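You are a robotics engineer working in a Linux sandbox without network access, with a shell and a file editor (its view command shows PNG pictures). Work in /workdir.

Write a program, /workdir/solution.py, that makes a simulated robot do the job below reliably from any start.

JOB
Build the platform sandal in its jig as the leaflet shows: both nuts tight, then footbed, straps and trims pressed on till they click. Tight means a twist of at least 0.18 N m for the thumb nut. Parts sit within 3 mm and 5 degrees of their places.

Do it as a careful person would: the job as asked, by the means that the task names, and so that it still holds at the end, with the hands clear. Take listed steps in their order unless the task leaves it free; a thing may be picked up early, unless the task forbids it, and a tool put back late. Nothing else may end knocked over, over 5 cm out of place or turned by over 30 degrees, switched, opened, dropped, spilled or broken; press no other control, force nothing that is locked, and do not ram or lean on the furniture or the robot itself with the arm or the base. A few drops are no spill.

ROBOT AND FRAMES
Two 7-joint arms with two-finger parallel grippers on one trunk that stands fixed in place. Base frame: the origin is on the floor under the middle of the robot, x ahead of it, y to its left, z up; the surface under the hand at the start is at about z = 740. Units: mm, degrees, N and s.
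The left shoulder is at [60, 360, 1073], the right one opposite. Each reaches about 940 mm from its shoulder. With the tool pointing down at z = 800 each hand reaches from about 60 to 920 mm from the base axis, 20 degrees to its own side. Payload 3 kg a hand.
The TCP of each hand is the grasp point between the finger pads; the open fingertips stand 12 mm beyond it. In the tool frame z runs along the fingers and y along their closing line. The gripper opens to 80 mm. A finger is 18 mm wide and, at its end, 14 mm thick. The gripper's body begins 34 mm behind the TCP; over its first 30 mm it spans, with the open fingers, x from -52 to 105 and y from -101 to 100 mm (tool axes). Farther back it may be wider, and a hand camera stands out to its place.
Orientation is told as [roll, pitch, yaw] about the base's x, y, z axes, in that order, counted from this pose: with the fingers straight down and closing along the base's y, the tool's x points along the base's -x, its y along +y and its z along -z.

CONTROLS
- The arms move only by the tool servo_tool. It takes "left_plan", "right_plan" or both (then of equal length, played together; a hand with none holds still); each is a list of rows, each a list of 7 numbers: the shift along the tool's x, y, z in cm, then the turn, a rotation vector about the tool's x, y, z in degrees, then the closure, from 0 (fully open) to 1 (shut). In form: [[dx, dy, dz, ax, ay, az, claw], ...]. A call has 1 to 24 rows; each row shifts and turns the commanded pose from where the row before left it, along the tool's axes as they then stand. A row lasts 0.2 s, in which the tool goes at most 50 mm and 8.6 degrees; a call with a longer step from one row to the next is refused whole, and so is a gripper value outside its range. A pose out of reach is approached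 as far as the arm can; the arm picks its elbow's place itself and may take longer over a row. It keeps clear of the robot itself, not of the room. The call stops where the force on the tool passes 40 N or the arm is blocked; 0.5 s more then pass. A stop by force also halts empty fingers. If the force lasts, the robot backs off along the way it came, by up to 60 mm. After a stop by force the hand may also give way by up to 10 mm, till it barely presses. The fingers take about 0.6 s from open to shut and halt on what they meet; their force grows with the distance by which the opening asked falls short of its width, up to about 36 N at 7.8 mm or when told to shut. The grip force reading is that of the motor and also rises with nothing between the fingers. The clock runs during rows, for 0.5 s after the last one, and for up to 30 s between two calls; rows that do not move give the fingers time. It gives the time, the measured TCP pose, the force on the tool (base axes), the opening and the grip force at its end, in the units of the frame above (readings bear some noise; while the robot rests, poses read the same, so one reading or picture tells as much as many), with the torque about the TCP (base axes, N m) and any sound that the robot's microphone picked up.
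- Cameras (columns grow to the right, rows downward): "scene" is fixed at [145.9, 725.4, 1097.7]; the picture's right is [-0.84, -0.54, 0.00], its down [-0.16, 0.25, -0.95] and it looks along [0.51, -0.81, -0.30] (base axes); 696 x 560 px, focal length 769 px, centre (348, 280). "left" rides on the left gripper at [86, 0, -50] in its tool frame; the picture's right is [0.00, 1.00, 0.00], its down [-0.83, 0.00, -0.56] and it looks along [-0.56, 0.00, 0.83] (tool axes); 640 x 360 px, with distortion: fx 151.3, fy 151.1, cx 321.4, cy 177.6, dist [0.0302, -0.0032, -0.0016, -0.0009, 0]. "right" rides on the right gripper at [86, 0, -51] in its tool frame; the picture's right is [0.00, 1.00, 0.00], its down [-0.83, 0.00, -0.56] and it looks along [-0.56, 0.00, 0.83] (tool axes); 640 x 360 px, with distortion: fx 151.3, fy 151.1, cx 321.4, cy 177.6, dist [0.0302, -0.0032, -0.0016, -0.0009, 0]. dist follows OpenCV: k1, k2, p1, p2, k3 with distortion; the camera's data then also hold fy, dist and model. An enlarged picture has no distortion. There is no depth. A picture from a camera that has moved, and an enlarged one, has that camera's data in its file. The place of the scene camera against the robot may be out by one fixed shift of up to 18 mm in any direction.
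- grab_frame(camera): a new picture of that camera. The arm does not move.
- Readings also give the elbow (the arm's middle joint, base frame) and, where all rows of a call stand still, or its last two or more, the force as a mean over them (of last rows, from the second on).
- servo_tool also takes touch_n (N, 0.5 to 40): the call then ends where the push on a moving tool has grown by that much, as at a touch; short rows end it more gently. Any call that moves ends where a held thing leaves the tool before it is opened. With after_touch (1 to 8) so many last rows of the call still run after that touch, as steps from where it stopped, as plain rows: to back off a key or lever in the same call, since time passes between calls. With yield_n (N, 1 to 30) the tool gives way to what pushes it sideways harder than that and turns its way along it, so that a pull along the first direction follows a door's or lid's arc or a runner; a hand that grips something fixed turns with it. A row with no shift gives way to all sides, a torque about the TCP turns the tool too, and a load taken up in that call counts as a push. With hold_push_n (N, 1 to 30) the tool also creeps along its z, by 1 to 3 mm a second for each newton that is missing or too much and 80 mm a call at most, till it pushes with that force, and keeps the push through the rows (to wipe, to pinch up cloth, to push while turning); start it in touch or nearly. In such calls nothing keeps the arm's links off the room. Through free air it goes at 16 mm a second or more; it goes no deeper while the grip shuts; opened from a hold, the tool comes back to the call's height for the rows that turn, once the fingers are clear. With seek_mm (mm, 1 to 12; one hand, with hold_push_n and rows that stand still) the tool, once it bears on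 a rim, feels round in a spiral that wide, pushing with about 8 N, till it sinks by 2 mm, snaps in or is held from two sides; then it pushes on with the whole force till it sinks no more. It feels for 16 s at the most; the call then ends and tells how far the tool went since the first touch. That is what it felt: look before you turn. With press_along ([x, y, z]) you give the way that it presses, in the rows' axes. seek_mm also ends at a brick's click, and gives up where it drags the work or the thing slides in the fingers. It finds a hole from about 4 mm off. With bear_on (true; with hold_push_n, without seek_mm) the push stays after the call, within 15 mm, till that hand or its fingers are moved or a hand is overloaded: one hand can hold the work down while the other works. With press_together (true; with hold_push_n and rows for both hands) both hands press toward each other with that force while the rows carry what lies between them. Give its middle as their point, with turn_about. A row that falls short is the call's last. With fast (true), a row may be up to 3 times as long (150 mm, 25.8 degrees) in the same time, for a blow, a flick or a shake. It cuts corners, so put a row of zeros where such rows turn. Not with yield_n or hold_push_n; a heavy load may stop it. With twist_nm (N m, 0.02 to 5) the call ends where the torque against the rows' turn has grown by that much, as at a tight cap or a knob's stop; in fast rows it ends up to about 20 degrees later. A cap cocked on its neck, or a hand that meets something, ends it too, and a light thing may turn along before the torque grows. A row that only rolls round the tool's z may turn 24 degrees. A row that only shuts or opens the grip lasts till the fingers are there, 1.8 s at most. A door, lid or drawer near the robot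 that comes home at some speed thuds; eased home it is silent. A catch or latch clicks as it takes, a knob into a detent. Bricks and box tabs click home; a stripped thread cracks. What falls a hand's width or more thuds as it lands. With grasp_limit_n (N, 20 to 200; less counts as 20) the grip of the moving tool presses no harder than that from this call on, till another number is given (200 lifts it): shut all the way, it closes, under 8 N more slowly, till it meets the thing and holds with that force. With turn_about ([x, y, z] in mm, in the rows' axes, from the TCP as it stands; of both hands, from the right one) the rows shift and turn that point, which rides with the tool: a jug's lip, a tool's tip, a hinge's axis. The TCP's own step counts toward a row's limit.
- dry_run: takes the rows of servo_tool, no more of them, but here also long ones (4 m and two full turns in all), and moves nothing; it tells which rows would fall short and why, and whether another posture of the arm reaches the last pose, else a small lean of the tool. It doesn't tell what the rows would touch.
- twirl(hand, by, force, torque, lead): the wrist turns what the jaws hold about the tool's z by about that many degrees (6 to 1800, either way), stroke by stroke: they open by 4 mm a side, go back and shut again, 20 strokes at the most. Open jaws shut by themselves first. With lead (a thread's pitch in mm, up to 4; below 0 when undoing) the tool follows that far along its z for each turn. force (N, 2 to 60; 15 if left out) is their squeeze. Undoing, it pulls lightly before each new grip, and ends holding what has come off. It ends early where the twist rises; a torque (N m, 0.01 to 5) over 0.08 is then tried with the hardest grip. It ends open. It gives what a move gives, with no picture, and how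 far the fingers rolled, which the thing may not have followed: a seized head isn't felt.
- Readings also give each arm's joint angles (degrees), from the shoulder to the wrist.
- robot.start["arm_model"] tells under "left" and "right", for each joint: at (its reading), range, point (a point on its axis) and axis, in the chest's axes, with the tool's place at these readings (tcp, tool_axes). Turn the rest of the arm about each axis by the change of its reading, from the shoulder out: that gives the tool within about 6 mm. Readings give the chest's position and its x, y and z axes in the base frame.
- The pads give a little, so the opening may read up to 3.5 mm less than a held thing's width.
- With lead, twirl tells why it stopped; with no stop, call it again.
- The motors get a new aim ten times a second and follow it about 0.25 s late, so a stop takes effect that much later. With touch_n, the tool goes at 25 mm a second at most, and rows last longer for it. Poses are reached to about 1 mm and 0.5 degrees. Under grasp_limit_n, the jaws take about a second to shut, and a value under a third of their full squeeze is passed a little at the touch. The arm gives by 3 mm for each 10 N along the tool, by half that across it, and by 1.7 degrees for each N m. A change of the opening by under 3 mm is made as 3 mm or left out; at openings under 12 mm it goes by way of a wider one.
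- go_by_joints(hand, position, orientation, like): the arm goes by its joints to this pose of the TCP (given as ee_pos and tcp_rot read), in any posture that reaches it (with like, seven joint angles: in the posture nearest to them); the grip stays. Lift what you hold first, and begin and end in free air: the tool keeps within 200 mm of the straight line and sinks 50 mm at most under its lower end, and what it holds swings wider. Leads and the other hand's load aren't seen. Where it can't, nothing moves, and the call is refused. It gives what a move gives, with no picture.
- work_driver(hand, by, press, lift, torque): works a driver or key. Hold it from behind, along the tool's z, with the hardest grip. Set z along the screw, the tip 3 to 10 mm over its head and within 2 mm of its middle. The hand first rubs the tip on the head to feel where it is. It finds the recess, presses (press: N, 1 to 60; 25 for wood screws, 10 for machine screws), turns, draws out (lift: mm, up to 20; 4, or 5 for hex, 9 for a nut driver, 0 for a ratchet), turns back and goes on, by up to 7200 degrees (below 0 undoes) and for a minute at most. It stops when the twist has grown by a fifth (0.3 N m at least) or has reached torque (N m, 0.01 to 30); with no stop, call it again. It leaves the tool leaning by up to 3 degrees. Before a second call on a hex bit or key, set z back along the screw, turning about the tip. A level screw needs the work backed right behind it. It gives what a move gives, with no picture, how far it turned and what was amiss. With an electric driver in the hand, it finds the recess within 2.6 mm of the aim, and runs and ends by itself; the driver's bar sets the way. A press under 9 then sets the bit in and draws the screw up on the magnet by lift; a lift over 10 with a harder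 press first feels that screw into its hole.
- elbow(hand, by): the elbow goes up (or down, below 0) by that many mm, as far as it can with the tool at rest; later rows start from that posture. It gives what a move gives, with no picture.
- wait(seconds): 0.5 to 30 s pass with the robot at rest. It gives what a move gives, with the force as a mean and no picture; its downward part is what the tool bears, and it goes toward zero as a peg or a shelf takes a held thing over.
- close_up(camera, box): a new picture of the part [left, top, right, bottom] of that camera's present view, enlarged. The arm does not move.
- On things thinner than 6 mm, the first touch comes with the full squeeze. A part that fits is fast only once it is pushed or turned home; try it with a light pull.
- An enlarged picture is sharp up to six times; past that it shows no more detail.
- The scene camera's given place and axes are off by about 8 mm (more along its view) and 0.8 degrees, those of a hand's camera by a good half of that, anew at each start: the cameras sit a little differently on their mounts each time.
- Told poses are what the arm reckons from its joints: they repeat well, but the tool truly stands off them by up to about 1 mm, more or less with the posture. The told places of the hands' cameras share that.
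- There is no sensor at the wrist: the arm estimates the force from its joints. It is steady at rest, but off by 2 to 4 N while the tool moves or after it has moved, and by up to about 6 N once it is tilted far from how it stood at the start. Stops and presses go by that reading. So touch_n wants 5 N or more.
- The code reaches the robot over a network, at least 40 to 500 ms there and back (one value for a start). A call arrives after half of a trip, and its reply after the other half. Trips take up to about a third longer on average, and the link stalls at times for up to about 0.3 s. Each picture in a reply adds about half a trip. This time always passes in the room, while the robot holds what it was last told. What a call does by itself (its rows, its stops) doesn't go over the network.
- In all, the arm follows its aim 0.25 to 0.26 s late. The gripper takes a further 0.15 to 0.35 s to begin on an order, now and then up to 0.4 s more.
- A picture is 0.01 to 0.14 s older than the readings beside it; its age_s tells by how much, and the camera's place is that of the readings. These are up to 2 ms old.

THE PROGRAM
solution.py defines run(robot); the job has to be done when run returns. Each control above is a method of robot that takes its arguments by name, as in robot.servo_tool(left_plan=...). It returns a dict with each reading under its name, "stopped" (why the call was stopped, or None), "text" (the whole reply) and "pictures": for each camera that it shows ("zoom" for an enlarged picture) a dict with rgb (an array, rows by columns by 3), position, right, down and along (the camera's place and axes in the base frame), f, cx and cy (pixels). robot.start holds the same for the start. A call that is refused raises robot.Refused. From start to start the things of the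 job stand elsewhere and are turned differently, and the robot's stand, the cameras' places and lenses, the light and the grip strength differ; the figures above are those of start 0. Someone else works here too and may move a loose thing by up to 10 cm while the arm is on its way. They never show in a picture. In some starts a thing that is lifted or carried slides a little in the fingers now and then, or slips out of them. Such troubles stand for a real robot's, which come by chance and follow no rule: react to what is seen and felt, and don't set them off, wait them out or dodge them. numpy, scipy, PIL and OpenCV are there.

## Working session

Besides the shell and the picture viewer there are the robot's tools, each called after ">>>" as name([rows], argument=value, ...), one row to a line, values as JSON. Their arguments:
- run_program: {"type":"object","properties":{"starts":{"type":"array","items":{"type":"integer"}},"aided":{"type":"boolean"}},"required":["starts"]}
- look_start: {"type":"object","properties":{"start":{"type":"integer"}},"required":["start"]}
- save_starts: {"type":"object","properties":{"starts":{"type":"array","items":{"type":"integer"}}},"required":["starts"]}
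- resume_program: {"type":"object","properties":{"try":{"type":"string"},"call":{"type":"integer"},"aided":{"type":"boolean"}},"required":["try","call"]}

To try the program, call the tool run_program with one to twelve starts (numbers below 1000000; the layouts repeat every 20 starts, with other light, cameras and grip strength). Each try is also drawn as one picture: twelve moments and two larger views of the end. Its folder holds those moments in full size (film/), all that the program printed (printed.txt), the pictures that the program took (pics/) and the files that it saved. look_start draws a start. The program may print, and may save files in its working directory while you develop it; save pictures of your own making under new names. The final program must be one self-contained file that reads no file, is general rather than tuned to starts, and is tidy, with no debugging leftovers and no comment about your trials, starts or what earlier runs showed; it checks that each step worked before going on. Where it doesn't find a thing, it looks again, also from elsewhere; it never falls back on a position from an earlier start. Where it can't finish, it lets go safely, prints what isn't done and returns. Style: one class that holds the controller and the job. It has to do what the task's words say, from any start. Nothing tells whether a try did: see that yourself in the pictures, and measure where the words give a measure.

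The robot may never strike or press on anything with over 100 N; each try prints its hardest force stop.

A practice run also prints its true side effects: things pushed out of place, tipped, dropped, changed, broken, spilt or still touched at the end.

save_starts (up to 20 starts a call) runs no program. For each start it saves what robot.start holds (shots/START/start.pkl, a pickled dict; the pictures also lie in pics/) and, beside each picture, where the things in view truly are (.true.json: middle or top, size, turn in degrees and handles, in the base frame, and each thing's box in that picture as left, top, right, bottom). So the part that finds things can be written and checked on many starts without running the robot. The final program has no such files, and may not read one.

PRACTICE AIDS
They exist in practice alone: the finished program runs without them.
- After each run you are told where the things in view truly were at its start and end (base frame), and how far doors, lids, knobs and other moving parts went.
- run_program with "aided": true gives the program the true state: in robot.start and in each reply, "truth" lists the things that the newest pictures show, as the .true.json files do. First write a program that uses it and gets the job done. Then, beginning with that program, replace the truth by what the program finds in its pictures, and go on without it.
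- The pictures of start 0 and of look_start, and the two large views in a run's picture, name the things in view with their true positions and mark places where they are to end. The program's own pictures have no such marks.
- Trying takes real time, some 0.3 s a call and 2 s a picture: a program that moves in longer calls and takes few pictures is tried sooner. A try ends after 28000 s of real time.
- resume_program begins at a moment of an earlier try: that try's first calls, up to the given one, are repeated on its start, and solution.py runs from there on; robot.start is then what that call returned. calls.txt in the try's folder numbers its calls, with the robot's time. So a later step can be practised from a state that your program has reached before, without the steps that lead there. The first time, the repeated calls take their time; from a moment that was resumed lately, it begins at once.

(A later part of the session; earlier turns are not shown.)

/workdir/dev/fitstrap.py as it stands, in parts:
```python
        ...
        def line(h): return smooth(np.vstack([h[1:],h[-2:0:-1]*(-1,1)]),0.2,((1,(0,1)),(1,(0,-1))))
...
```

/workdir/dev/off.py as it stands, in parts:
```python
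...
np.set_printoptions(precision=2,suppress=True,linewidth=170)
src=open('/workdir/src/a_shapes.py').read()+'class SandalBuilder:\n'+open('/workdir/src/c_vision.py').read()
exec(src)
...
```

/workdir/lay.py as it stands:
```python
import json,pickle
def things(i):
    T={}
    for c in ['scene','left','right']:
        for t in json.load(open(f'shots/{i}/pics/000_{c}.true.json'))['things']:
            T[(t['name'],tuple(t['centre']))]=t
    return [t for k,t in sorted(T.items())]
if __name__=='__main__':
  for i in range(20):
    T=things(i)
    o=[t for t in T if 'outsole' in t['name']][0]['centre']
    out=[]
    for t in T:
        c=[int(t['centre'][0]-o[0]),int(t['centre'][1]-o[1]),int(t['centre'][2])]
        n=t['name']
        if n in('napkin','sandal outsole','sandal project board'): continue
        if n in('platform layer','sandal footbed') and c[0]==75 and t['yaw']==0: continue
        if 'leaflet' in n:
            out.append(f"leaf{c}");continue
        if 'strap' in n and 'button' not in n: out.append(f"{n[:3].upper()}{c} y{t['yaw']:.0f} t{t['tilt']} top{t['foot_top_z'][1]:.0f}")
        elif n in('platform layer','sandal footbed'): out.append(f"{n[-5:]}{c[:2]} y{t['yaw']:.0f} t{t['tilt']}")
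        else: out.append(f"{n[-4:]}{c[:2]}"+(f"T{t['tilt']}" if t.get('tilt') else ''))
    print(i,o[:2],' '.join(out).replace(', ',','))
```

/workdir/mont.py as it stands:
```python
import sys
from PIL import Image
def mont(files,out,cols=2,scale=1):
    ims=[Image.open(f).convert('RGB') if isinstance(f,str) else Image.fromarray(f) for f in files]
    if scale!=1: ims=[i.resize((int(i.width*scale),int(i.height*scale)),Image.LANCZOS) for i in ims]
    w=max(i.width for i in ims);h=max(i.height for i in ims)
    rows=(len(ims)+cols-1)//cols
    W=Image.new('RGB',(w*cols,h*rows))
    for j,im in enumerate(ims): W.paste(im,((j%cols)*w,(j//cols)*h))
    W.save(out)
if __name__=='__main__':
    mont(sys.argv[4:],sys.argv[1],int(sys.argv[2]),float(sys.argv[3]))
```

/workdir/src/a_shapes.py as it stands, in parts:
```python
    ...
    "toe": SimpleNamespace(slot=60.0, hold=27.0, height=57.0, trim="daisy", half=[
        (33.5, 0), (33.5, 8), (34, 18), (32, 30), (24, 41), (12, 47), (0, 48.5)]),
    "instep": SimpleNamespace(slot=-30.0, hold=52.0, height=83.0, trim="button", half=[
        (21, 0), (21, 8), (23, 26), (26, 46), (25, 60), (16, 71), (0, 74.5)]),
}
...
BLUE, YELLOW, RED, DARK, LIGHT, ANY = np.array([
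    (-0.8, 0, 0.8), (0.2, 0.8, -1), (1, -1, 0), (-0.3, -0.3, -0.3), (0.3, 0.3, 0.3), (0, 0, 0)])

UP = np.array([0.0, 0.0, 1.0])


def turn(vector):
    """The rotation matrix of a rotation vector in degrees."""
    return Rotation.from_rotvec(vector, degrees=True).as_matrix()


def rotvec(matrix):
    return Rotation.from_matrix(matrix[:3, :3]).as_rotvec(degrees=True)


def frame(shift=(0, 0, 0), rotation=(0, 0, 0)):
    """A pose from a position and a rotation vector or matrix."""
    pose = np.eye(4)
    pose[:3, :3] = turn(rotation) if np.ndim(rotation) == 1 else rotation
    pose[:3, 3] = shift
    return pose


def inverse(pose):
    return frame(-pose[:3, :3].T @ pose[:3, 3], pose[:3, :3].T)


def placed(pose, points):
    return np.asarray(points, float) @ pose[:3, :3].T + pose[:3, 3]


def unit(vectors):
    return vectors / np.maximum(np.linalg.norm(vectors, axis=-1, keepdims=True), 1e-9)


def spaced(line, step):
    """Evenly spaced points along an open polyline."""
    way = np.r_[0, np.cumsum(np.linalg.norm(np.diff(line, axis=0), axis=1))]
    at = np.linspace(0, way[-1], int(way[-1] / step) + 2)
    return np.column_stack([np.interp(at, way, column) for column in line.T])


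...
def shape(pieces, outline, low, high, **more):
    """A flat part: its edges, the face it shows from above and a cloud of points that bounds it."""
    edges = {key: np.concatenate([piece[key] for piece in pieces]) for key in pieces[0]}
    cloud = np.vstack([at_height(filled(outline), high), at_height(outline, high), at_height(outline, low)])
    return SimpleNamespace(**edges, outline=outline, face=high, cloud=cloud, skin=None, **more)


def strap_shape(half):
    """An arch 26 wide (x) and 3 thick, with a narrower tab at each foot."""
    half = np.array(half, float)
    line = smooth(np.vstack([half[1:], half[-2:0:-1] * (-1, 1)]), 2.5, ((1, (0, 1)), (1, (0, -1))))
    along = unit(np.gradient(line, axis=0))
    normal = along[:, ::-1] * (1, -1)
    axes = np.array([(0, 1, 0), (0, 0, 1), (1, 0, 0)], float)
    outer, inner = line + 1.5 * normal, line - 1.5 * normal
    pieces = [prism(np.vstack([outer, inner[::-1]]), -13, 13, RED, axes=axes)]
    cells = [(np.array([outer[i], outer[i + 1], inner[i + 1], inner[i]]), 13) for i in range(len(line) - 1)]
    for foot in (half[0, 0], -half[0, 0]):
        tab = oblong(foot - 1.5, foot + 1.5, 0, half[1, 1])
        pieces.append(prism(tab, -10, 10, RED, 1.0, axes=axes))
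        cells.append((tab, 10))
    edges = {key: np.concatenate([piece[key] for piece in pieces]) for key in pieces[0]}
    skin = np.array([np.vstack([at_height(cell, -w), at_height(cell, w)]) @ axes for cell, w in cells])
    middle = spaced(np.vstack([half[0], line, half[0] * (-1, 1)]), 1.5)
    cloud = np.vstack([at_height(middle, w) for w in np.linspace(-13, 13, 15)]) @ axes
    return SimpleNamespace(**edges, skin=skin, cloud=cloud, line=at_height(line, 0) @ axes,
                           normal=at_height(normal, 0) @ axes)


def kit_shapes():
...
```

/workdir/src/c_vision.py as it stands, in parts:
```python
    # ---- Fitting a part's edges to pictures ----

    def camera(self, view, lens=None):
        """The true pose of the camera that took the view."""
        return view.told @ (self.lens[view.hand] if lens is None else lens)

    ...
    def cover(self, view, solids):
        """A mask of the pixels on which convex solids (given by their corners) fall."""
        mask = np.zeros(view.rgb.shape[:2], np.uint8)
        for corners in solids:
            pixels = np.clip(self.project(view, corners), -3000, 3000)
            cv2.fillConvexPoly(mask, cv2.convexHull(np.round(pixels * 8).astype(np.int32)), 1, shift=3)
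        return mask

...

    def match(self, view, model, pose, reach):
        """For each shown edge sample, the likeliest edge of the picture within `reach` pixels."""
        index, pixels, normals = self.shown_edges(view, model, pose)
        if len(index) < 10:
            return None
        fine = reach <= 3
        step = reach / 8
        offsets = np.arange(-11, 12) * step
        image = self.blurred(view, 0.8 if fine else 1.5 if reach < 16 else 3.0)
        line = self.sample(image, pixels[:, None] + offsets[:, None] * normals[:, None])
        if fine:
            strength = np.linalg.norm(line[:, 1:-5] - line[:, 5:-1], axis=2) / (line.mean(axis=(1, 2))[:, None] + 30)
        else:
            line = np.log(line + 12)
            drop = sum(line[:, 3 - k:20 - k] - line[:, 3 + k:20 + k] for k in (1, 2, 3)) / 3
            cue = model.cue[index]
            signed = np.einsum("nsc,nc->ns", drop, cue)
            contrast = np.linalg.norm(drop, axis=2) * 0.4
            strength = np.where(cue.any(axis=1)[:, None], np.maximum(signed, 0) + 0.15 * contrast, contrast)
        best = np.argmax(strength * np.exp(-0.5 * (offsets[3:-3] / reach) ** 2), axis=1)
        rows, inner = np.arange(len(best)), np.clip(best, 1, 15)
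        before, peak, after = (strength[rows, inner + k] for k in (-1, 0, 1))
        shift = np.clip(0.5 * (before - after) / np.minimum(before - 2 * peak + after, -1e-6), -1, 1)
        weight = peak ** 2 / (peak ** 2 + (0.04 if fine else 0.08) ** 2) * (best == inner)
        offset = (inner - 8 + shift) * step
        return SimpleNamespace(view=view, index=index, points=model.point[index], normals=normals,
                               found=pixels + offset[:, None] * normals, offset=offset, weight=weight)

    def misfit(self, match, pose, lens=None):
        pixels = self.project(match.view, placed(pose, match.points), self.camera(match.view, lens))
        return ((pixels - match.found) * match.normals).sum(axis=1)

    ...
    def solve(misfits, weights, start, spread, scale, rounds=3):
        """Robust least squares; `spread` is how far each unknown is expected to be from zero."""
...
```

View /workdir/start0/pics/000_scene.png

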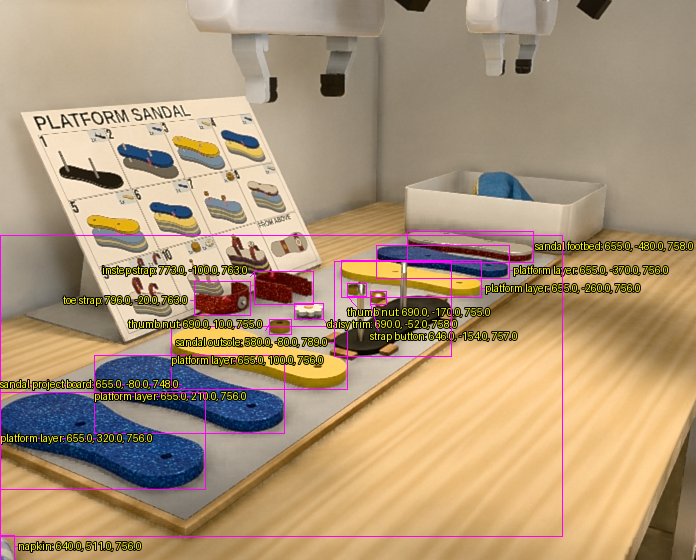

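```bash
cd /workdir && python lay.py && python - <<'E'
from mont import mont
mont([f'shots/{i}/pics/000_{c}.png' for i in (2,9) for c in ('left','right')],'pics/a.png',2,1)
import pickle
s=pickle.load(open('shots/2/start.pkl','rb'))
print(s.keys()); print(s['arm_model']['left']); print({k:(v if k!='rgb' else v.shape) for k,v in s['pictures']['left'].items()})
E
```

```text
0 [580.0, -80.0] trim[110,28] INS[193,-20,763] y-179 t90 top776 tton[66,-74]  nut[110,-90]  nut[110,90] TOE[216,60,763] y-24 t90 top776
1 [580.0, -80.0] trim[110,28] INS[183,-31,763] y-108 t90 top776 layer[102,405] y179 t0 tton[88,-24]  nut[110,-90]  nut[110,90] TOE[196,38,763] y-50 t90 top776
2 [680.0, -130.0] trim[110,28] INS[199,-75,763] y-29 t90 top776 otbed[116,-399] y174 t0 tton[116,-58]  nut[103,-100]  nut[110,90] TOE[174,-25,763] y146 t90 top776
3 [580.0, -30.0] trim[110,28] INS[183,-58,791] y0 t0 top833 tton[68,-83]  nut[75,86]  nut[110,-90] TOE[176,43,763] y162 t90 top776
4 [580.0, -130.0] trim[77,22] INS[190,-21,763] y-96 t90 top776 leaf[345,0,873] tton[110,-28]  nut[81,-94]  nut[110,90] TOE[183,58,778] y0 t0 top807
5 [630.0, -180.0] trim[110,28] INS[173,-93,763] y-85 t90 top776 layer[119,434] y180 t0 tton[110,-28]  nut[97,-78]  nut[107,101] TOE[200,31,763] y67 t90 top776
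6 [580.0, -130.0] trim[110,28] INS[216,-82,763] y-5 t90 top776 layer[136,438] y-173 t0 leaf[345,0,873] tton[110,-28]  nut[81,84]  nut[96,-85] TOE[183,58,778] y0 t0 top807
7 [580.0, -180.0] trim[110,28] INS[176,-39,763] y142 t90 top776 leaf[341,-4,873] tton[89,-28]  nut[92,84]  nut[110,-90] TOE[183,58,778] y0 t0 top807
8 [680.0, -30.0] trim[95,22] INS[172,-78,763] y-77 t90 top776 otbed[131,-391] y-3 t0 tton[116,-47]  nut[73,-88]  nut[110,90] TOE[183,58,778] y0 t0 top807
9 [580.0, -130.0] trim[93,20] INS[223,-38,761] y-22 t85 top784 layer[12,437] y167 t0 layer[115,-293] y178 t0 leaf[345,0,873] tton[110,-28]  nut[73,80]  nut[80,-98] TOE[183,58,778] y0 t0 top807
10 [580.0, -30.0] trim[110,28] INS[202,-44,763] y-7 t90 top776 tton[110,-28]  nut[96,-87]  nut[117,96] TOE[183,58,778] y0 t0 top807
11 [630.0, -180.0] trim[110,28] INS[197,-23,763] y112 t90 top776 layer[72,425] y-172 t0 tton[110,-28]  nut[75,-96]  nut[105,105] TOE[183,58,778] y0 t0 top807
12 [580.0, -80.0] trim[110,28] INS[157,-45,763] y-110 t90 top776 layer[125,413] y-3 t0 leaf[348,11,873] tton[68,-25]  nut[72,91]  nut[86,-82] TOE[187,106,763] y110 t90 top776
13 [580.0, -30.0] trim[110,28] INS[175,-87,763] y23 t90 top776 layer[95,417] y-171 t0 otbed[35,-393] y179 t0 leaf[349,-5,873] tton[80,-38]  nut[81,99]  nut[96,-109] TOE[211,53,763] y6 t90 top776
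14 [580.0, -80.0] hirt[100,-615] trim[83,21] INS[189,-37,763] y-40 t90 top776 otbed[56,-404] y-175 t0 tton[86,-48]  nut[87,99]  nut[110,-90] TOE[183,58,778] y0 t0 top807
15 [630.0, -80.0] trim[113,10] INS[187,-29,763] y79 t90 top776 leaf[345,0,873] tton[238,-237]  nut[83,74]  nut[116,-72] TOE[198,96,763] y-90 t90 top776
16 [580.0, -30.0] trim[99,38] INS[183,-58,791] y0 t0 top833 tton[114,-54]  nut[110,90]  nut[119,-99] TOE[197,78,763] y-161 t90 top776
17 [680.0, -80.0] trim[94,38] INS[154,-55,763] y150 t90 top776 layer[16,421] y177 t0 tton[97,-57]  nut[74,107]  nut[91,-107] TOE[167,42,763] y134 t90 top776
18 [630.0, -180.0] trim[91,39] INS[171,-2,763] y-4 t90 top776 tton[110,-28]  nut[110,-90]  nut[110,90] TOE[171,68,763] y51 t90 top776
19 [580.0, -130.0] trim[110,28] INS[175,40,763] y-59 t90 top776 otbed[42,-427] y1 t0 tton[71,-42]  nut[110,-90]  nut[110,90] TOE[190,102,763] y96 t90 top776
dict_keys(['stopped', 'text', 'clock', 'left_ee_pos', 'left_tcp_rot', 'left_ft_force', 'left_ft_torque', 'left_grip_width', 'left_gripper_force', 'left_joint angles', 'left_elbow', 'right_ee_pos', 'right_tcp_rot', 'right_ft_force', 'right_ft_torque', 'right_grip_width', 'right_gripper_force', 'right_joint angles', 'right_elbow', 'chest position', 'chest axes', 'pictures', 'arm_model'])
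{'at': [18.22, 0.75, 4.49, 114.15, -0.16, 65.06, 22.78], 'range': [[-164.0, 164.0], [-99.0, 99.0], [-164.0, 164.0], [6.0, 174.0], [-164.0, 164.0], [-33.0, 179.0], [-209.0, 119.0]], 'point': [[60.0, 360.0, 0.0], [60.0, 360.0, 0.0], [63.9, 358.7, 316.0], [140.0, 326.9, 314.9], [493.4, 178.9, 228.1], [493.4, 178.9, 228.1], [574.6, 145.0, 121.2]], 'axis': [[0.0, 0.0, -1.0], [0.3126, 0.9499, 0.0], [-0.0124, 0.0041, -0.9999], [0.386, 0.9225, -0.001], [-0.8366, 0.3505, 0.4209], [0.3871, 0.9221, 0.0015], [-0.0013, -0.001, 1.0]], 'slides': [False, False, False, False, False, False, False], 'tcp': [574.8, 145.1, 21.2], 'tool_axes': [[-1.0, -0.0001, -0.0013], [-0.0001, 1.0, 0.001], [0.0013, 0.001, -1.0]]}
{'position': array([ 488.1,  145.5, 1145.3]), 'right': array([9.0e-04, 1.0e+00, 1.2e-03]), 'down': array([ 0.8246, -0.0014,  0.5657]), 'along': array([ 5.657e-01,  5.000e-04, -8.246e-01]), 'f': 151.3, 'cx': 321.4, 'cy': 177.6, 'fy': 151.1, 'dist': array([ 0.0302, -0.0032, -0.0016, -0.0009,  0.    ]), 'model': 'radial', 'age_s': 0.037, 'rgb': (360, 640, 3)}
```

View /workdir/pics/a.png

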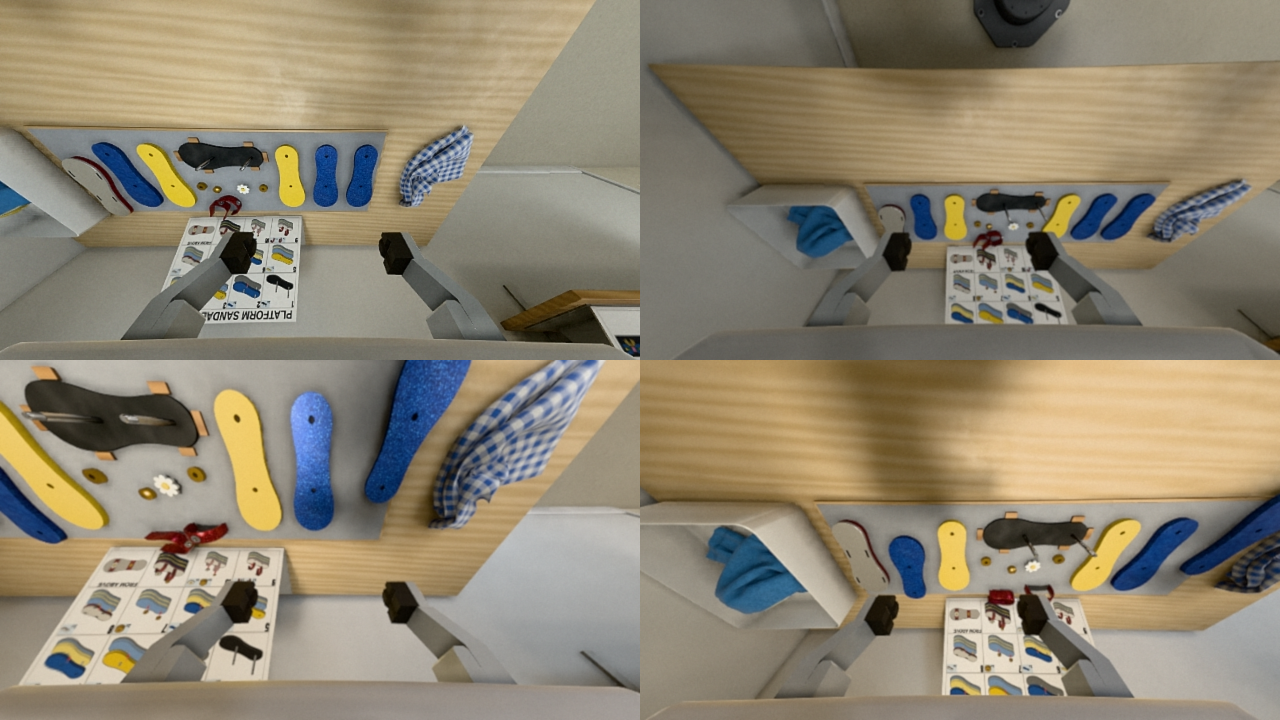

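```bash
cd /workdir && python - <<'E'
import pickle,numpy as np
np.set_printoptions(precision=2,suppress=True,linewidth=170)
S=pickle.load(open('runs/005_start3/shots.pkl','rb'))
for s in S[:3]+S[15:18]:
    A=np.array([s['right'],s['down'],s['along']])
    print(s['tag'],s['rgb'].shape,s['f'],s['cx'],s['cy'],(A@s['R']).ravel(),s['R'].T@(s['position']-s['p']))
for i in range(20):
    s=pickle.load(open(f'shots/{i}/start.pkl','rb'))
    p=s['pictures']
    print(i,s['left_ee_pos'],s['left_tcp_rot'],s['right_ee_pos'],s['right_tcp_rot'],s['chest position'],p['left']['f'],p['right']['f'],p['left']['rgb'].shape[:2],p['right']['cx'])
E
cat runs/009_start10/printed.txt | cut -c1-260 | head -30
```

```text
cal (358, 640, 3) 434.9 317.7 276.7 [ 0.    1.    0.   -0.83  0.   -0.56 -0.56  0.    0.83] [ 86.41  -0.2  -50.05]
cal (358, 640, 3) 297.1 318.8 316.2 [ 0.    1.    0.   -0.83  0.   -0.56 -0.56  0.    0.83] [ 86.11   0.1  -49.95]
cal (358, 640, 3) 379.8 430.5 371.0 [ 0.    1.   -0.   -0.83  0.   -0.56 -0.56  0.    0.83] [ 86.37  -0.39 -49.9 ]
pads (358, 640, 3) 543.5 320.8 -79.6 [-0.    1.    0.   -0.83  0.   -0.56 -0.56 -0.    0.83] [ 86.23  -0.03 -49.7 ]
pads (358, 640, 3) 543.5 320.8 -79.6 [ 0.    1.    0.   -0.83  0.   -0.56 -0.56 -0.    0.83] [ 86.23   0.07 -49.7 ]
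pads (358, 640, 3) 543.5 320.8 -79.6 [-0.    1.    0.   -0.83  0.   -0.56 -0.56 -0.    0.83] [ 86.23  -0.03 -49.7 ]
0 [499.8, 228.9, 1055.4] [0.0, 0.0, 0.0] [491.9, -192.2, 1063.7] [-0.1, 0.0, 0.2] [0.2, 0.1, 1073.1] 151.3 151.3 (360, 640) 321.4
1 [634.7, 282.7, 994.7] [0.0, 0.0, 0.0] [559.4, -307.3, 1050.6] [0.0, 0.0, 0.0] [0.1, -0.0, 1072.9] 151.3 151.3 (360, 640) 321.4
2 [574.8, 145.4, 1094.1] [0.1, -0.1, 0.0] [429.7, -282.1, 1061.5] [0.0, 0.1, 0.0] [-0.0, -0.1, 1072.9] 151.3 151.3 (360, 640) 321.4
3 [598.6, 295.6, 1047.6] [0.0, 0.0, 0.0] [521.1, -221.1, 1043.6] [0.0, -0.1, 0.0] [-0.0, 0.1, 1072.9] 151.3 151.3 (360, 640) 321.4
4 [617.9, 214.0, 1073.0] [0.0, 0.0, 0.0] [608.8, -306.9, 1046.9] [0.0, 0.1, 0.0] [0.1, -0.1, 1073.1] 151.3 151.3 (360, 640) 321.4
5 [571.4, 112.7, 992.5] [0.0, 0.0, 0.1] [539.5, -352.8, 1028.7] [0.0, 0.0, 0.0] [-0.1, -0.2, 1073.0] 151.3 151.3 (360, 640) 321.4
6 [631.8, 241.2, 1037.4] [0.0, 0.0, 0.0] [605.2, -278.7, 1062.5] [0.0, 0.0, 0.0] [-0.1, 0.0, 1072.9] 151.3 151.3 (360, 640) 321.4
7 [622.1, 153.4, 1075.4] [0.0, -0.1, 0.0] [615.5, -332.4, 1042.9] [0.0, 0.0, 0.1] [0.1, -0.0, 1072.9] 151.3 151.3 (360, 640) 321.4
8 [506.2, 214.5, 1093.9] [0.0, 0.0, 0.0] [560.4, -239.5, 997.8] [0.0, 0.0, -0.2] [0.0, -0.1, 1073.1] 151.3 151.3 (360, 640) 321.4
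9 [668.6, 175.5, 1001.0] [0.0, 0.0, 0.0] [486.0, -291.3, 990.0] [0.0, 0.0, 0.0] [0.1, 0.1, 1072.9] 151.3 151.3 (360, 640) 321.4
10 [591.1, 314.7, 1020.2] [0.0, 0.0, 0.1] [577.1, -207.9, 1096.1] [0.0, 0.0, 0.0] [-0.1, -0.0, 1073.0] 151.3 151.3 (360, 640) 321.4
11 [673.0, 180.3, 1074.0] [0.0, 0.0, 0.1] [472.7, -310.4, 1067.2] [0.0, 0.0, 0.0] [-0.0, -0.0, 1073.0] 151.3 151.3 (360, 640) 321.4
12 [604.6, 298.1, 987.8] [0.0, 0.0, 0.0] [596.6, -244.4, 1076.4] [0.0, 0.0, 0.2] [0.0, 0.0, 1073.0] 151.3 151.3 (360, 640) 321.4
13 [595.1, 238.7, 1007.2] [0.0, 0.1, 0.1] [606.1, -224.7, 1030.4] [0.0, 0.0, 0.0] [-0.1, 0.0, 1072.9] 151.3 151.3 (360, 640) 321.4
14 [608.9, 296.6, 1066.7] [0.0, 0.0, 0.1] [611.7, -336.4, 997.9] [0.0, 0.0, 0.1] [-0.1, 0.3, 1073.0] 151.3 151.3 (360, 640) 321.4
15 [487.2, 243.2, 999.5] [0.0, 0.1, 0.1] [648.2, -240.3, 987.6] [0.0, 0.1, -0.1] [0.1, 0.0, 1073.0] 151.3 151.3 (360, 640) 321.4
16 [597.6, 292.2, 1087.8] [0.0, 0.0, 0.0] [534.8, -169.8, 1092.2] [0.0, 0.0, 0.0] [0.0, -0.0, 1072.9] 151.3 151.3 (360, 640) 321.4
17 [547.2, 267.0, 1046.1] [0.0, 0.0, 0.0] [573.6, -313.7, 1035.9] [0.0, -0.1, 0.1] [-0.1, -0.0, 1072.8] 151.3 151.3 (360, 640) 321.4
18 [614.5, 107.5, 1022.1] [0.0, 0.0, 0.1] [485.5, -310.5, 1003.4] [0.0, 0.0, 0.1] [-0.1, -0.0, 1073.0] 151.3 151.3 (360, 640) 321.4
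19 [611.4, 245.4, 1071.8] [-0.1, 0.0, 0.1] [473.6, -294.6, 1066.2] [-0.2, -0.1, 0.5] [-0.0, 0.0, 1072.9] 151.3 151.3 (360, 640) 321.4
jit [ 4.00e-01 -6.00e-01  8.49e+02] [0.0, 0.1, 60.1]
jit [1.000e-01 4.000e-01 8.502e+02] [0.0, 0.1, 60.1]
jit [-2.000e-01 -9.000e-01  8.484e+02] [-0.3, -0.3, 60.1]
jit [-4.000e-01 -1.000e-01  8.483e+02] [0.4, -0.2, 60.1]
jit [3.000e-01 8.000e-01 8.485e+02] [0.0, 0.1, 60.1]
jit [-7.000e-01  3.000e-01  8.474e+02] [0.0, 0.1, 60.1]
rel [-4.000e-01 -2.000e-01  8.475e+02] [0.0, 0.1, 59.6]
rel [-4.000e-01  0.000e+00  8.475e+02] [0.0, 0.1, 59.6]
rel [-4.000e-01  0.000e+00  8.475e+02] [0.0, 0.1, 59.6]
rel [ -0.9  -1.5 847.6] [0.0, 0.1, 59.6]
rel [ -0.9  -1.5 847.5] [0.0, 0.1, 59.6]
rel [ -0.9  -1.5 847.5] [0.0, 0.1, 59.6]
zero [ -0.9  -1.5 847.5] [0.0, 0.1, 59.6]
zero [ -0.9  -1.5 847.5] [0.0, 0.1, 59.6]
zero [ -0.9  -1.5 847.5] [0.0, 0.1, 59.6]
dn [ -0.9  -1.4 843.7] [0.0, 0.1, 59.6]
dn [-8.000e-01 -1.200e+00  8.397e+02] [0.0, 0.1, 59.6]
dn [-8.000e-01 -1.400e+00  8.359e+02] [0.0, 0.1, 59.6]
   TRUE thumb nut [([580.0, 53.0, 823.0], 85.0, 0), ([579.0, -51.0, 823.0], -11.0, 0)]
   TRUE sandal outsole [([580.0, -29.0, 789.0], -90.0, 0)]
twirl 0.25 t 487.1 p [579.3, -52.0, 831.8] r [0.0, 0.0, 50.0] F [-1.0, 0.2, 0.1] T [0.03, -0.03, 0.14] w 37.8 0.0 stop the twist at the wrist rose to the torque asked for [('fingers rolled', 2.0), ('strokes', 2)]
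   TRUE thumb nut [([581.0, 53.0, 823.0], 85.0, 0), ([580.0, -51.0, 823.0], -17.0, 0)]
   TRUE sandal outsole [([580.0, -29.0, 789.0], -91.0, 0)]
twirl 0.30 t 504.1 p [579.3, -51.0, 831.7] r [0.0, -0.2, -40.9] F [0.0, 0.7, 0.4] T [-0.21, 0.12, -0.06] w 37.8 0.0 stop  [('fingers rolled', 90.0), ('strokes', 3)]
   TRUE thumb nut [([581.0, 53.0, 823.0], 85.0, 0), ([580.0, -51.0, 823.0], -19.0, 0)]
   TRUE sandal outsole [([580.0, -29.0, 789.0], -90.0, 0)]
twirl 0.36 t 520.6 p [579.5, -51.4, 832.3] r [0.0, 0.1, -70.4] F [-0.2, -0.2, 0.4] T [0.05, 0.12, 0.12] w 37.2 0.0 stop  [('fingers rolled', 90.0), ('strokes', 2)]
   TRUE thumb nut [([581.0, 52.0, 823.0], 85.0, 0), ([580.0, -52.0, 823.0], -20.0, 0)]
   TRUE sandal outsole [([580.0, -30.0, 789.0], -91.0, 0)]
twirl 0.45 t 536.8 p [579.7, -51.5, 832.5] r [0.0, 0.3, -100.1] F [-0.5, 1.1, 0.4] T [-0.05, 0.04, 0.09] w 40.0 0.1 stop  [('fingers rolled', 90.0), ('strokes', 2)]
```

```bash
cd /workdir && cat dev/env.py; ls runs/006_start0 runs/006_start0/pics | head -30; python - <<'E'
import pickle
S=pickle.load(open('runs/006_start0/shots.pkl','rb'))
print([(s['tag'],s['rgb'].shape,list(s.keys())) for s in S][:2],len(S))
E
```

```text
from vt import *
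import sys,os; sys.path.append('..');os.chdir('..')
from mont import mont
from lay import things
def projd(s,P):
    A=np.array([s['right'],s['down'],s['along']]).T;v=(P-s['position'])@A
    x=v[...,0]/v[...,2];y=v[...,1]/v[...,2];r2=x*x+y*y
    if 'dist' in s:
        k1,k2,p1,p2,_=s['dist'];k=1+k1*r2+k2*r2*r2
        x,y=x*k+2*p1*x*y+p2*(r2+2*x*x),y*k+p1*(r2+2*y*y)+2*p2*x*y
    uv=np.stack([s['cx']+s['f']*x,s['cy']+s.get('fy',s['f'])*y],-1);uv[(v[...,2]<0)|(r2>7)]=-5
    return uv
ims=[]
for i in (0,2,5,8,9,13,14,15,17,19):
    st=pickle.load(open(f'shots/{i}/start.pkl','rb'));o=[t for t in things(i) if 'outsole' in t['name']][0]['centre']
    Y,X=np.meshgrid(np.arange(650,-800,-1.5),np.arange(330,-160,-1.5))
    P=np.stack([X+o[0],Y+o[1],X*0+756],-1)
    a=[cv2.remap(st['pictures'][h]['rgb'],*projd(st['pictures'][h],P).astype(np.float32).transpose(2,0,1),cv2.INTER_CUBIC) for h in('left','right')]
    im=np.where((Y>150)[...,None],a[0],a[1]).copy()
    for y in(-500,-400,400,500): im[:,int((650-y)/1.5)]=[0,255,0]
    im[int((330-250)/1.5)]=[0,255,0]
    cv2.putText(im,str(i),(5,25),0,1,(255,0,0),2);ims.append(im)
mont(ims,'pics/a.png',2)
runs/006_start0:
calls.txt
film
film.png
pics
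printed.txt
shots.pkl
solution.py

runs/006_start0/pics:
000_left.json
000_left.png
000_right.json
000_right.png
000_scene.json
000_scene.png
005_zoom.json
005_zoom.png
008_zoom.json
008_zoom.png
010_zoom.json
010_zoom.png
020_right.json
020_right.png
023_right.json
023_right.png
029_right.json
029_right.png
031_right.json
031_right.png
[('hand', (358, 640, 3), ['position', 'right', 'down', 'along', 'f', 'cx', 'cy', 'age_s', 'rgb', 'hand', 'p', 'R', 'q', 'w', 'tag', 'truth', 'op', 'oR']), ('hand', (358, 640, 3), ['position', 'right', 'down', 'along', 'f', 'cx', 'cy', 'age_s', 'rgb', 'hand', 'p', 'R', 'q', 'w', 'tag', 'truth', 'op', 'oR'])] 9
```

```bash
cd /workdir && python - <<'E'
import re
s=open('src/a_shapes.py').read()
s=s.replace("(33.5, 0), (33.5, 8), (34, 18), (32, 30), (24, 41), (12, 47), (0, 48.5)]","(33.5, 0), (33.5, 8.3), (33, 17.9), (30.4, 29.4), (23.3, 40.3), (11.9, 46.7), (0, 48.3)]")
s=s.replace("(21, 0), (21, 8), (23, 26), (26, 46), (25, 60), (16, 71), (0, 74.5)]","(21, 0), (21, 7.8), (22.5, 26.1), (25.5, 46.1), (24.9, 60.1), (16, 70.9), (0, 74.5)]")
s=s.replace("-13, 13, RED","-12.5, 12.5, RED").replace("inner[i]]), 13)","inner[i]]), 12.5)")
s=s.replace('''UP = np.array([0.0, 0.0, 1.0])
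''','''# The robot.  Boxes are (low corner, high corner) in the tool frame.
SIDES = {"left": 1, "right": -1}
PALM = [((-32, -101, -100), (32, 101, -34)), ((-52, -45, -110), (-32, 45, -46)),
        ((32, -25, -110), (68, 25, -58)), ((66, -25, -110), (112, 25, -38)),
        ((-60, -60, -300), (60, 60, -100))]
TIP = 12.0          # how far the fingers reach beyond the tool's point
TABLE = 740.0

UP = np.array([0.0, 0.0, 1.0])
DOWN = np.diag([-1.0, 1.0, -1.0])
''')
s=s.replace('''def spaced(''','''def raised(pose, height):
    return frame(height * UP) @ pose


def heading(vector):
    return np.degrees(np.arctan2(vector[1], vector[0]))


def wrapped(angle, period=360):
    return (angle + period / 2) % period - period / 2


def corners(box):
    return np.array(list(itertools.product(*np.transpose(box))), float)


def hand_boxes(gap):
    """The hand with its fingers `gap` apart."""
    fingers = [np.sort(np.array([(-wide, side * gap / 2, back), (wide, side * (gap / 2 + thick), front)]), axis=0)
               for side in (1, -1) for wide, thick, back, front in ((9, 14, -10, TIP), (11, 30, -34, -10))]
    return np.array(fingers + PALM, float)


def spaced(''')
open('src/a_shapes.py','w').write(s)
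E
cat > dev/hb.py <<'E'
import sys;sys.path.append('/workdir')
import pickle
exec(open('/workdir/src/a_shapes.py').read())
from mont import mont
S=pickle.load(open('/workdir/runs/006_start0/shots.pkl','rb'))
ims=[]
for s in S:
    if 'op' not in s: continue
    print(s['tag'],s['p'],s['op'],s['w'])
    im=s['rgb'].copy();A=np.array([s['right'],s['down'],s['along']]).T
    for b in hand_boxes(80):
        c=corners(b);v=(c@s['oR'].T+s['op']-s['position'])@A
        uv=np.array([s['cx'],s['cy']])+s['f']*v[:,:2]/v[:,2:]
        for i in range(8):
            for k in(1,2,4):
                if not i&k: cv2.line(im,tuple(uv[i].astype(int)),tuple(uv[i|k].astype(int)),(0,255,0),1)
    ims.append(im)
mont(ims,'/workdir/pics/a.png',2)
E
python dev/hb.py
```

```text
hand [ 481.1  120.  1000.3] [ 479.7 -220.1  949.7] 80.2
hand [ 481.   120.  1000.3] [ 479.5 -219.8  949.8] 80.2
hand [ 481.   120.  1000.3] [ 480.1 -219.6  950. ] 80.2
```

View /workdir/pics/a.png

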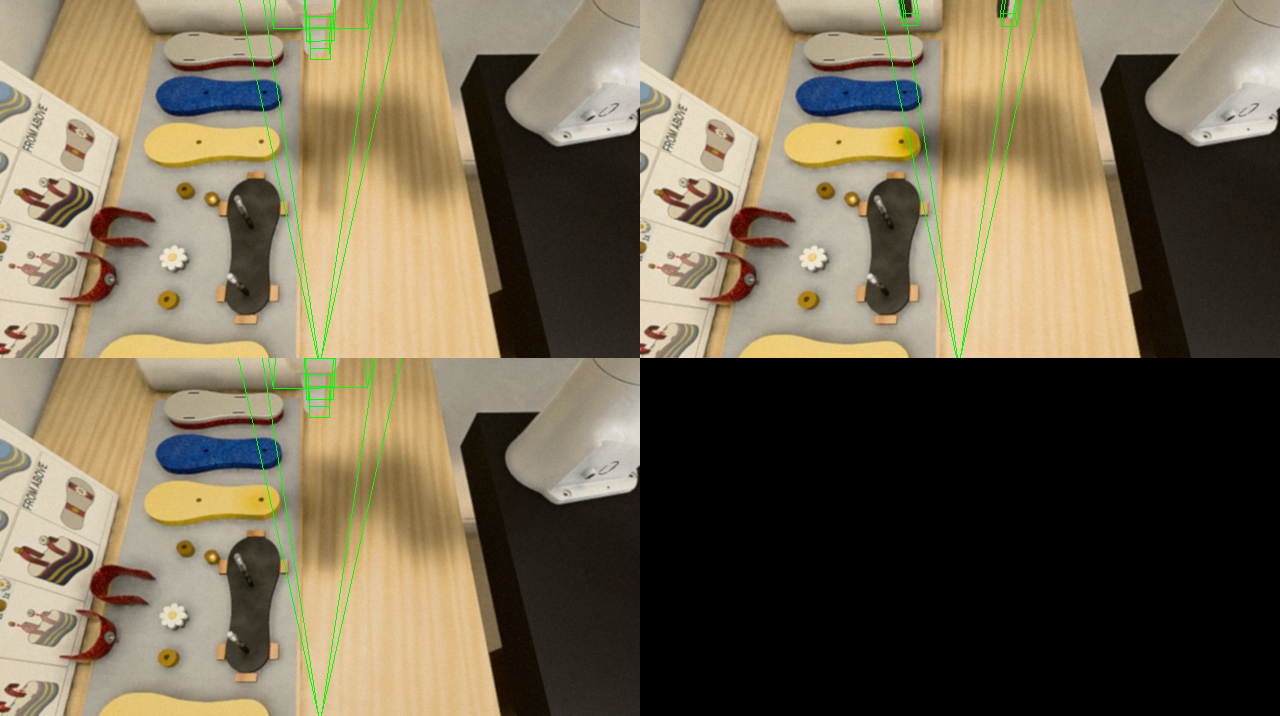

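```bash
cd /workdir && cat > src/b_robot.py <<'E'
class Trouble(Exception):
    """A step did not work out."""


class SandalBuilder:
    def __init__(self, robot):
        self.robot = robot
        self.state = robot.start
        self.shapes = kit_shapes()
        self.aim = {hand: self.pose(hand) for hand in SIDES}
        self.claw = dict.fromkeys(SIDES, 0.0)
        self.load = dict.fromkeys(SIDES)
        self.optics, self.lens, self.shoulder = {}, {}, {}
        for hand in SIDES:
            picture = self.optics[hand] = robot.start["pictures"][hand]
            axes = Rotation.from_matrix(np.column_stack([picture[key] for key in ("right", "down", "along")]))
            self.lens[hand] = inverse(self.pose(hand)) @ frame(picture["position"], axes.as_matrix())
            self.shoulder[hand] = (np.array(robot.start["arm_model"][hand]["point"][0])
                                   @ np.array(robot.start["chest axes"]) + robot.start["chest position"])
        self.jig = {}
        self.shift = np.eye(4)
        self.parts = []
        self.built = []
        self.room = np.zeros((0, 3))
        self.clicked = False

    # ---- Moving ----

    def call(self, control, **arguments):
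        reply = getattr(self.robot, control)(**arguments)
        if "left_ee_pos" in reply:
            self.state = reply
        self.clicked |= any(sound in str(reply.get("heard")) for sound in ("snap", "click"))
        return reply

    def pose(self, hand):
        rotation = Rotation.from_euler("xyz", self.state[f"{hand}_tcp_rot"], degrees=True)
        return frame(self.state[f"{hand}_ee_pos"], rotation.as_matrix() @ DOWN)

    def gap(self, hand):
        return self.state[f"{hand}_grip_width"]

    def bearing(self, hand, point):
        return heading(point - self.shoulder[hand])

    def attitude(self, hand, point, yaw, lean=0.0, sway=0.0):
        """A tool rotation: the fingers lean away from the shoulder and sway across that."""
        tilt = turn([0, 0, self.bearing(hand, point)]) @ (sway, -lean, 0)
        return turn(tilt) @ turn([0, 0, yaw]) @ DOWN

    def spelled(self, hand, pose):
        """A pose as position, tilt and a yaw that is counted within the wrist's range."""
        axis = -pose[:3, 2]
        tilt = unit(np.cross(UP, axis)) * np.degrees(np.arccos(np.clip(axis[2], -1, 1)))
        middle = self.bearing(hand, pose[:3, 3]) - 45 * SIDES[hand]
        yaw = middle + wrapped(rotvec(turn(-tilt) @ pose[:3, :3] @ DOWN)[2] - middle)
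        return np.r_[pose[:3, 3], tilt[:2], yaw]

    def between(self, hand, start, goal, stride=45.0, swing=8.0):
        """The poses, a row apart, that lead from one pose to another."""
        a, b = self.spelled(hand, start), self.spelled(hand, goal)
        turning = np.linalg.norm(b[3:5] - a[3:5]) + abs(b[5] - a[5])
        count = int(max(np.linalg.norm(b[:3] - a[:3]) / stride, turning / swing)) + 1
        return [frame(x[:3], turn([*x[3:5], 0]) @ turn([0, 0, x[5]]) @ DOWN)
                for x in np.linspace(a, b, count + 1)[1:]]

    def through(self, hand, goals, start=None, **pace):
        poses = [self.aim[hand] if start is None else start]
        for goal in goals:
            poses += self.between(hand, poses[-1], goal, **pace)
        return poses[1:]

    def rows(self, hand, poses):
        steps = [inverse(a) @ b for a, b in zip([self.aim[hand], *poses], poses)]
        return [[*(step[:3, 3] / 10).tolist(), *rotvec(step).tolist(), self.claw[hand]] for step in steps]

    def play(self, hand, poses, **options):
        """Takes the tool through the poses; tells why it stopped, if it did."""
        for first in range(0, len(poses), 24):
            batch = poses[first:first + 24]
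            reply = self.call("servo_tool", **{f"{hand}_plan": self.rows(hand, batch)}, **options)
            self.aim[hand] = batch[-1]
            if reply["stopped"] or "hold_push_n" in options:
                self.aim[hand] = self.pose(hand)
                return reply["stopped"]
        return None

    def move(self, hand, *goals, **pace):
        """A move through free air, at whose end the reckoned aim is checked against the reading."""
        stopped = self.play(hand, self.through(hand, goals, **pace))
        error = inverse(self.aim[hand]) @ self.pose(hand)
        astray = np.linalg.norm(error[:3, 3]) > 1.5 or np.linalg.norm(rotvec(error)) > 0.8
        share = 1.0 if astray else 0.3
        self.aim[hand] = self.aim[hand] @ frame(share * error[:3, 3], share * rotvec(error))
        if stopped or np.linalg.norm(error[:3, 3]) > 10:
            raise Trouble(f"the {hand} arm did not get through ({stopped or 'out of reach'})")

    def feel(self, hand, goal, force, stride=5.0):
        """A slow move that ends at a touch; tells whether there was one."""
        return bool(self.play(hand, self.through(hand, [goal], stride=stride), touch_n=force))

    def set_gap(self, hand, gap):
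        self.claw[hand] = float(np.clip(1 - gap / 80, 0, 1))
        self.play(hand, [self.aim[hand]])

    def within_reach(self, hand, pose):
        """A quick estimate from the arm's lengths and the wrist's range."""
        axis = pose[:3, 2]
        wrist = pose[:3, 3] - 207 * axis - self.shoulder[hand]
        along = wrist @ axis
        stretch = np.hypot(np.linalg.norm(wrist - along * axis) - 88, along)
        twist = self.spelled(hand, pose)[5] - self.bearing(hand, pose[:3, 3]) + 45 * SIDES[hand]
        return 330 < stretch < 700 and abs(twist) < 150

    def can_follow(self, hand, goals):
        """Asks the robot whether the arm gets through these poses."""
        poses = self.through(hand, goals, stride=1000, swing=70)
        try:
            reply = self.call("dry_run", **{f"{hand}_plan": self.rows(hand, poses)})
        except self.robot.Refused:
            return False
        return f"{hand} hand would fall short" not in reply

E
python - <<'E'
s=open('/workdir/src/c_vision.py').read()
s=s.replace('''

    # ---- Fitting a part's edges to pictures ----
''','''    # ---- Looking ----

    def viewpoint(self, hand, point, distance, rotation):
        """The tool pose from which the camera sees the point well clear of the fingers."""
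        ray = turn([0, -22, 0]) @ UP
        return frame(point - rotation @ (self.lens[hand][:3, 3] + distance * ray), rotation)

    def shoot(self, hand, points, margin=10.0):
        """An enlarged picture that shows these points with a margin (mm) round them."""
        optics = self.optics[hand]
        local = placed(inverse(self.pose(hand) @ self.lens[hand]), points)
        depth = np.maximum(local[:, 2:], 10.0)
        flat = np.clip(local[:, :2] / depth, -2, 2)
        radial = 1 + np.polyval([optics["dist"][1], optics["dist"][0], 0], (flat ** 2).sum(axis=1))
        pixels = (optics["cx"], optics["cy"]) + optics["f"] * flat * radial[:, None]
        spare = optics["f"] * margin / depth
        low, high = (pixels - spare).min(axis=0), (pixels + spare).max(axis=0)
        size = np.array(optics["rgb"].shape[1::-1])
        half = size / 2 * np.clip(((high - low) / size).max(), 1 / 6, 1)
        middle = np.clip((low + high) / 2, half, size - half)
        box = np.round(np.r_[middle - half, middle + half]).astype(int).tolist()
        picture = self.call("close_up", camera=hand, box=box)["pictures"]["zoom"]
        view = SimpleNamespace(hand=hand, tool=self.pose(hand), f=picture["f"], rgb=np.array(picture["rgb"]),
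                               centre=np.array([picture["cx"], picture["cy"]]), blurs={})
        own = [*hand_boxes(self.gap(hand))[:4], ((-32, -101, -36), (32, 101, -34))]
        hidden = self.cover(view, [placed(view.tool, corners(box)) for box in own])
        view.free = cv2.erode(1 - hidden, np.ones((7, 7), np.uint8), borderValue=0)
        return view
''')
s=s.replace("return view.told @","return view.tool @")
s=s.replace('''    def match(self''','''    # ---- Fitting a part's edges to pictures ----

    def match(self''')
open('/workdir/src/c_vision.py','w').write(s)
E
cat > src/d_find.py <<'E'

    def calibrate(self, hand, outsole):
        """Finds how the hand's camera sits on its mount, from views all round the outsole."""
        model, told = self.shapes["outsole"], self.lens[hand]
        spread = np.array([6, 6, 6, 0.5, 0.5, 0.5, 20, 20, 10, 0.2, 0.2, 3])
        x, views = np.zeros(12), []

        def unpack(y):
            return outsole @ frame(y[6:9], y[9:]), told @ frame(y[:3], y[3:6])

        def settle(matches, scales):
            weights = np.concatenate([match.weight for match in matches])
            for scale in scales:
                x[:] = self.solve(lambda y: np.concatenate([self.misfit(m, *unpack(y)) for m in matches]),
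                                  weights, x, spread, scale)
            self.lens[hand] = unpack(x)[1]

        matches = []
        for yaw, lean, sway, distance in CALIBRATION_VIEWS:
            guess = unpack(x)[0]
            point = guess[:3, 3]
            yaw = self.bearing(hand, point) - SIDES[hand] * yaw
            choices = [self.viewpoint(hand, point, distance, self.attitude(hand, point, yaw, lean + more, sway))
                       for more in (0, 8, 16)]
            choices = [pose for pose in choices if self.within_reach(hand, pose)]
            if not choices or not self.can_follow(hand, choices[:1]):
                continue
            self.move(hand, choices[0])
            view = self.shoot(hand, placed(guess, model.cloud), margin=20 if len(views) < 3 else 10)
            seen, quality = self.fit([view], "outsole", guess, (12, 12, 12, 1, 1, 3), reaches=(24, 16, 10, 6, 3, 2))
            if quality > 0.3:
                views.append(view)
                matches.append(self.match(view, model, seen, 3))
                settle(matches, (30, 8, 2))
        if len(views) < 4:
            raise Trouble(f"the {hand} camera could not be checked on the outsole")
        for reach in (3, 2):
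            settle([self.match(view, model, unpack(x)[0], reach) for view in views], (1,))
        return unpack(x)[0]
E
python - <<'E'
s=open('/workdir/src/a_shapes.py').read()
s=s.replace('''TABLE = 740.0
''','''TABLE = 740.0
# Yaw, lean, sway and distance of the views in which a hand's camera is checked.
CALIBRATION_VIEWS = ((170, 22, 0, 280), (175, 40, -15, 180), (130, 5, 18, 200), (85, 25, -20, 170),
                     (45, 5, 15, 250), (-5, 5, -10, 180), (-60, 20, 0, 210))
''')
open('/workdir/src/a_shapes.py','w').write(s)
E
cat > dev/wrap.py <<'E'


# ======== development wrapper (not part of the final program) ========
import pickle, time, base64, zlib, traceback
np.set_printoptions(precision=1, suppress=True, linewidth=200)
class Dev(SandalBuilder):
    def __init__(s, robot):
        s.log = []; s.ncalls = 0; s.t0 = time.time(); s.truth = None; s.tag = ''
        if 'arm_model' in robot.start: super().__init__(robot)
    def call(s, control, **k):
        r = super().call(control, **k); s.ncalls += 1
        if 'truth' in r: s.truth = r['truth']
        s.log.append(dict(n=s.ncalls, control=control, args=k, reply={a: b for a, b in r.items() if a not in ('pictures', 'truth', 'text')}, text=r.get('text') if control != 'close_up' and (r.get('stopped') or control != 'servo_tool') else None, aim={h: s.aim[h].copy() for h in SIDES}))
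        return r
    def shoot(s, hand, points, *a, **k):
        v = super().shoot(hand, points, *a, **k)
        tag = '/'.join(f.name for f in traceback.extract_stack()[:-1] if f.name not in ('run', '<module>', 'main'))[-60:]
        s.log.append(dict(n=s.ncalls, view=dict(hand=hand, tool=v.tool, f=v.f, centre=v.centre, png=cv2.imencode('.png', v.rgb)[1], free=cv2.imencode('.png', v.free)[1]), lens=s.lens[hand].copy(), tag=s.tag or tag, truth=s.truth, gap=s.gap(hand)))
        v.n = s.ncalls
        return v
    def fit(s, views, kind, guess, *a, **k):
        pose, q = super().fit(views, kind, guess, *a, **k)
        s.log.append(dict(n=s.ncalls, fit=kind, views=[v.n for v in views], guess=guess, pose=pose, q=q))
        return pose, q
    def snapshot(s):
        d = {k: v for k, v in s.__dict__.items() if k not in ('robot', 'state', 'shapes', 'log', 't0')}
        s.log.append(dict(n=s.ncalls, snapshot=pickle.dumps(d)))
    def dump(s):
        pickle.dump(s.log, open('log.pkl', 'wb')); print('calls', s.ncalls, 'clock', s.state['clock'], 'real', round(time.time() - s.t0), 'cpu', round(time.process_time()))
E
cat > dev/exp1.py <<'E'

def run(robot):
    b = Dev(robot)
    try:
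        o = [t for t in robot.start['truth'] if 'outsole' in t['name']][0]['centre']
        O = frame([o[0] + 4, o[1] - 5, 750], [0, 0, -89])
        park = {h: frame([400, 380 * SIDES[h], 1050], DOWN) for h in SIDES}
        for h in SIDES:
            b.move(h, park[h])
        for h in SIDES:
            b.tag = 'overview'
            b.shoot(h, [[350, -500 + 200 * SIDES[h], 750], [350, 500 + 200 * SIDES[h], 750], [850, 0, 750]])
        for h in SIDES:
            s = SIDES[h]
            for y in (330, 80):
                P = np.array([o[0] + 70, o[1] + s * y, 750.])
                b.move(h, b.viewpoint(h, P, 330, b.attitude(h, P, -s * 178, 22)))
                b.tag = 'survey'
                b.shoot(h, P + [[-190, -250, 0], [-190, 250, 0], [200, -250, 0], [200, 250, 0]], 0)
                b.tag = 'detail'
                if y == 80:
                    b.shoot(h, np.array([o[0] + 100, o[1] + s * 60, 755.]) + [[-45, -70, 0], [45, 70, 0]], 0)
                    b.shoot(h, np.array([o[0] + 190, o[1], 755.]) + [[-60, -130, 0], [60, 130, 0]], 0)
                else:
                    b.shoot(h, np.array([o[0] + 75, o[1] + s * 400, 755.]) + [[-130, -70, 0], [130, 70, 0]], 0)
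            b.tag = 'cal'
            told = b.lens[h]
            J = b.jig[h] = b.calibrate(h, O)
            d = inverse(told) @ b.lens[h]
            print(h, 'lens', d[:3, 3], np.round(rotvec(d), 2).tolist(), 'outsole err', np.round(J[:3, 3] - [o[0], o[1], 750], 2).tolist(), np.round(rotvec(J), 2).tolist(), [round(e['q'], 2) for e in b.log if 'fit' in e][-7:])
            b.move(h, park[h])
        b.snapshot()
        if o[:2] == [580, -80]:
            ims = []
            for yaw in (-33, 57):
                T = frame([440, 250, 960], turn([0, 0, yaw]) @ DOWN); b.move('left', T)
                pic = b.call('close_up', camera='scene', box=[150, 0, 560, 330])['pictures']['zoom']
                ims.append(dict(pic, op=b.pose('left')[:3, 3], oR=b.pose('left')[:3, :3]))
            pickle.dump(ims, open('hand.pkl', 'wb'))
    finally:
        b.dump()
E
cat > dev/build.sh <<'E'
#!/bin/bash
# build.sh [experiment.py]  -> solution.py with the dev wrapper
cd /workdir
cat src/a_shapes.py src/[b-z]_*.py dev/wrap.py $1 > solution.py && python -m py_compile solution.py && wc -l solution.py
E
chmod +x dev/build.sh; tail -3 src/a_shapes.py | cat -A | tail -3; dev/build.sh dev/exp1.py
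```

```text
    return shapes | {name: strap_shape(strap.half) for name, strap in STRAPS.items()}$
$
$
566 solution.py
```

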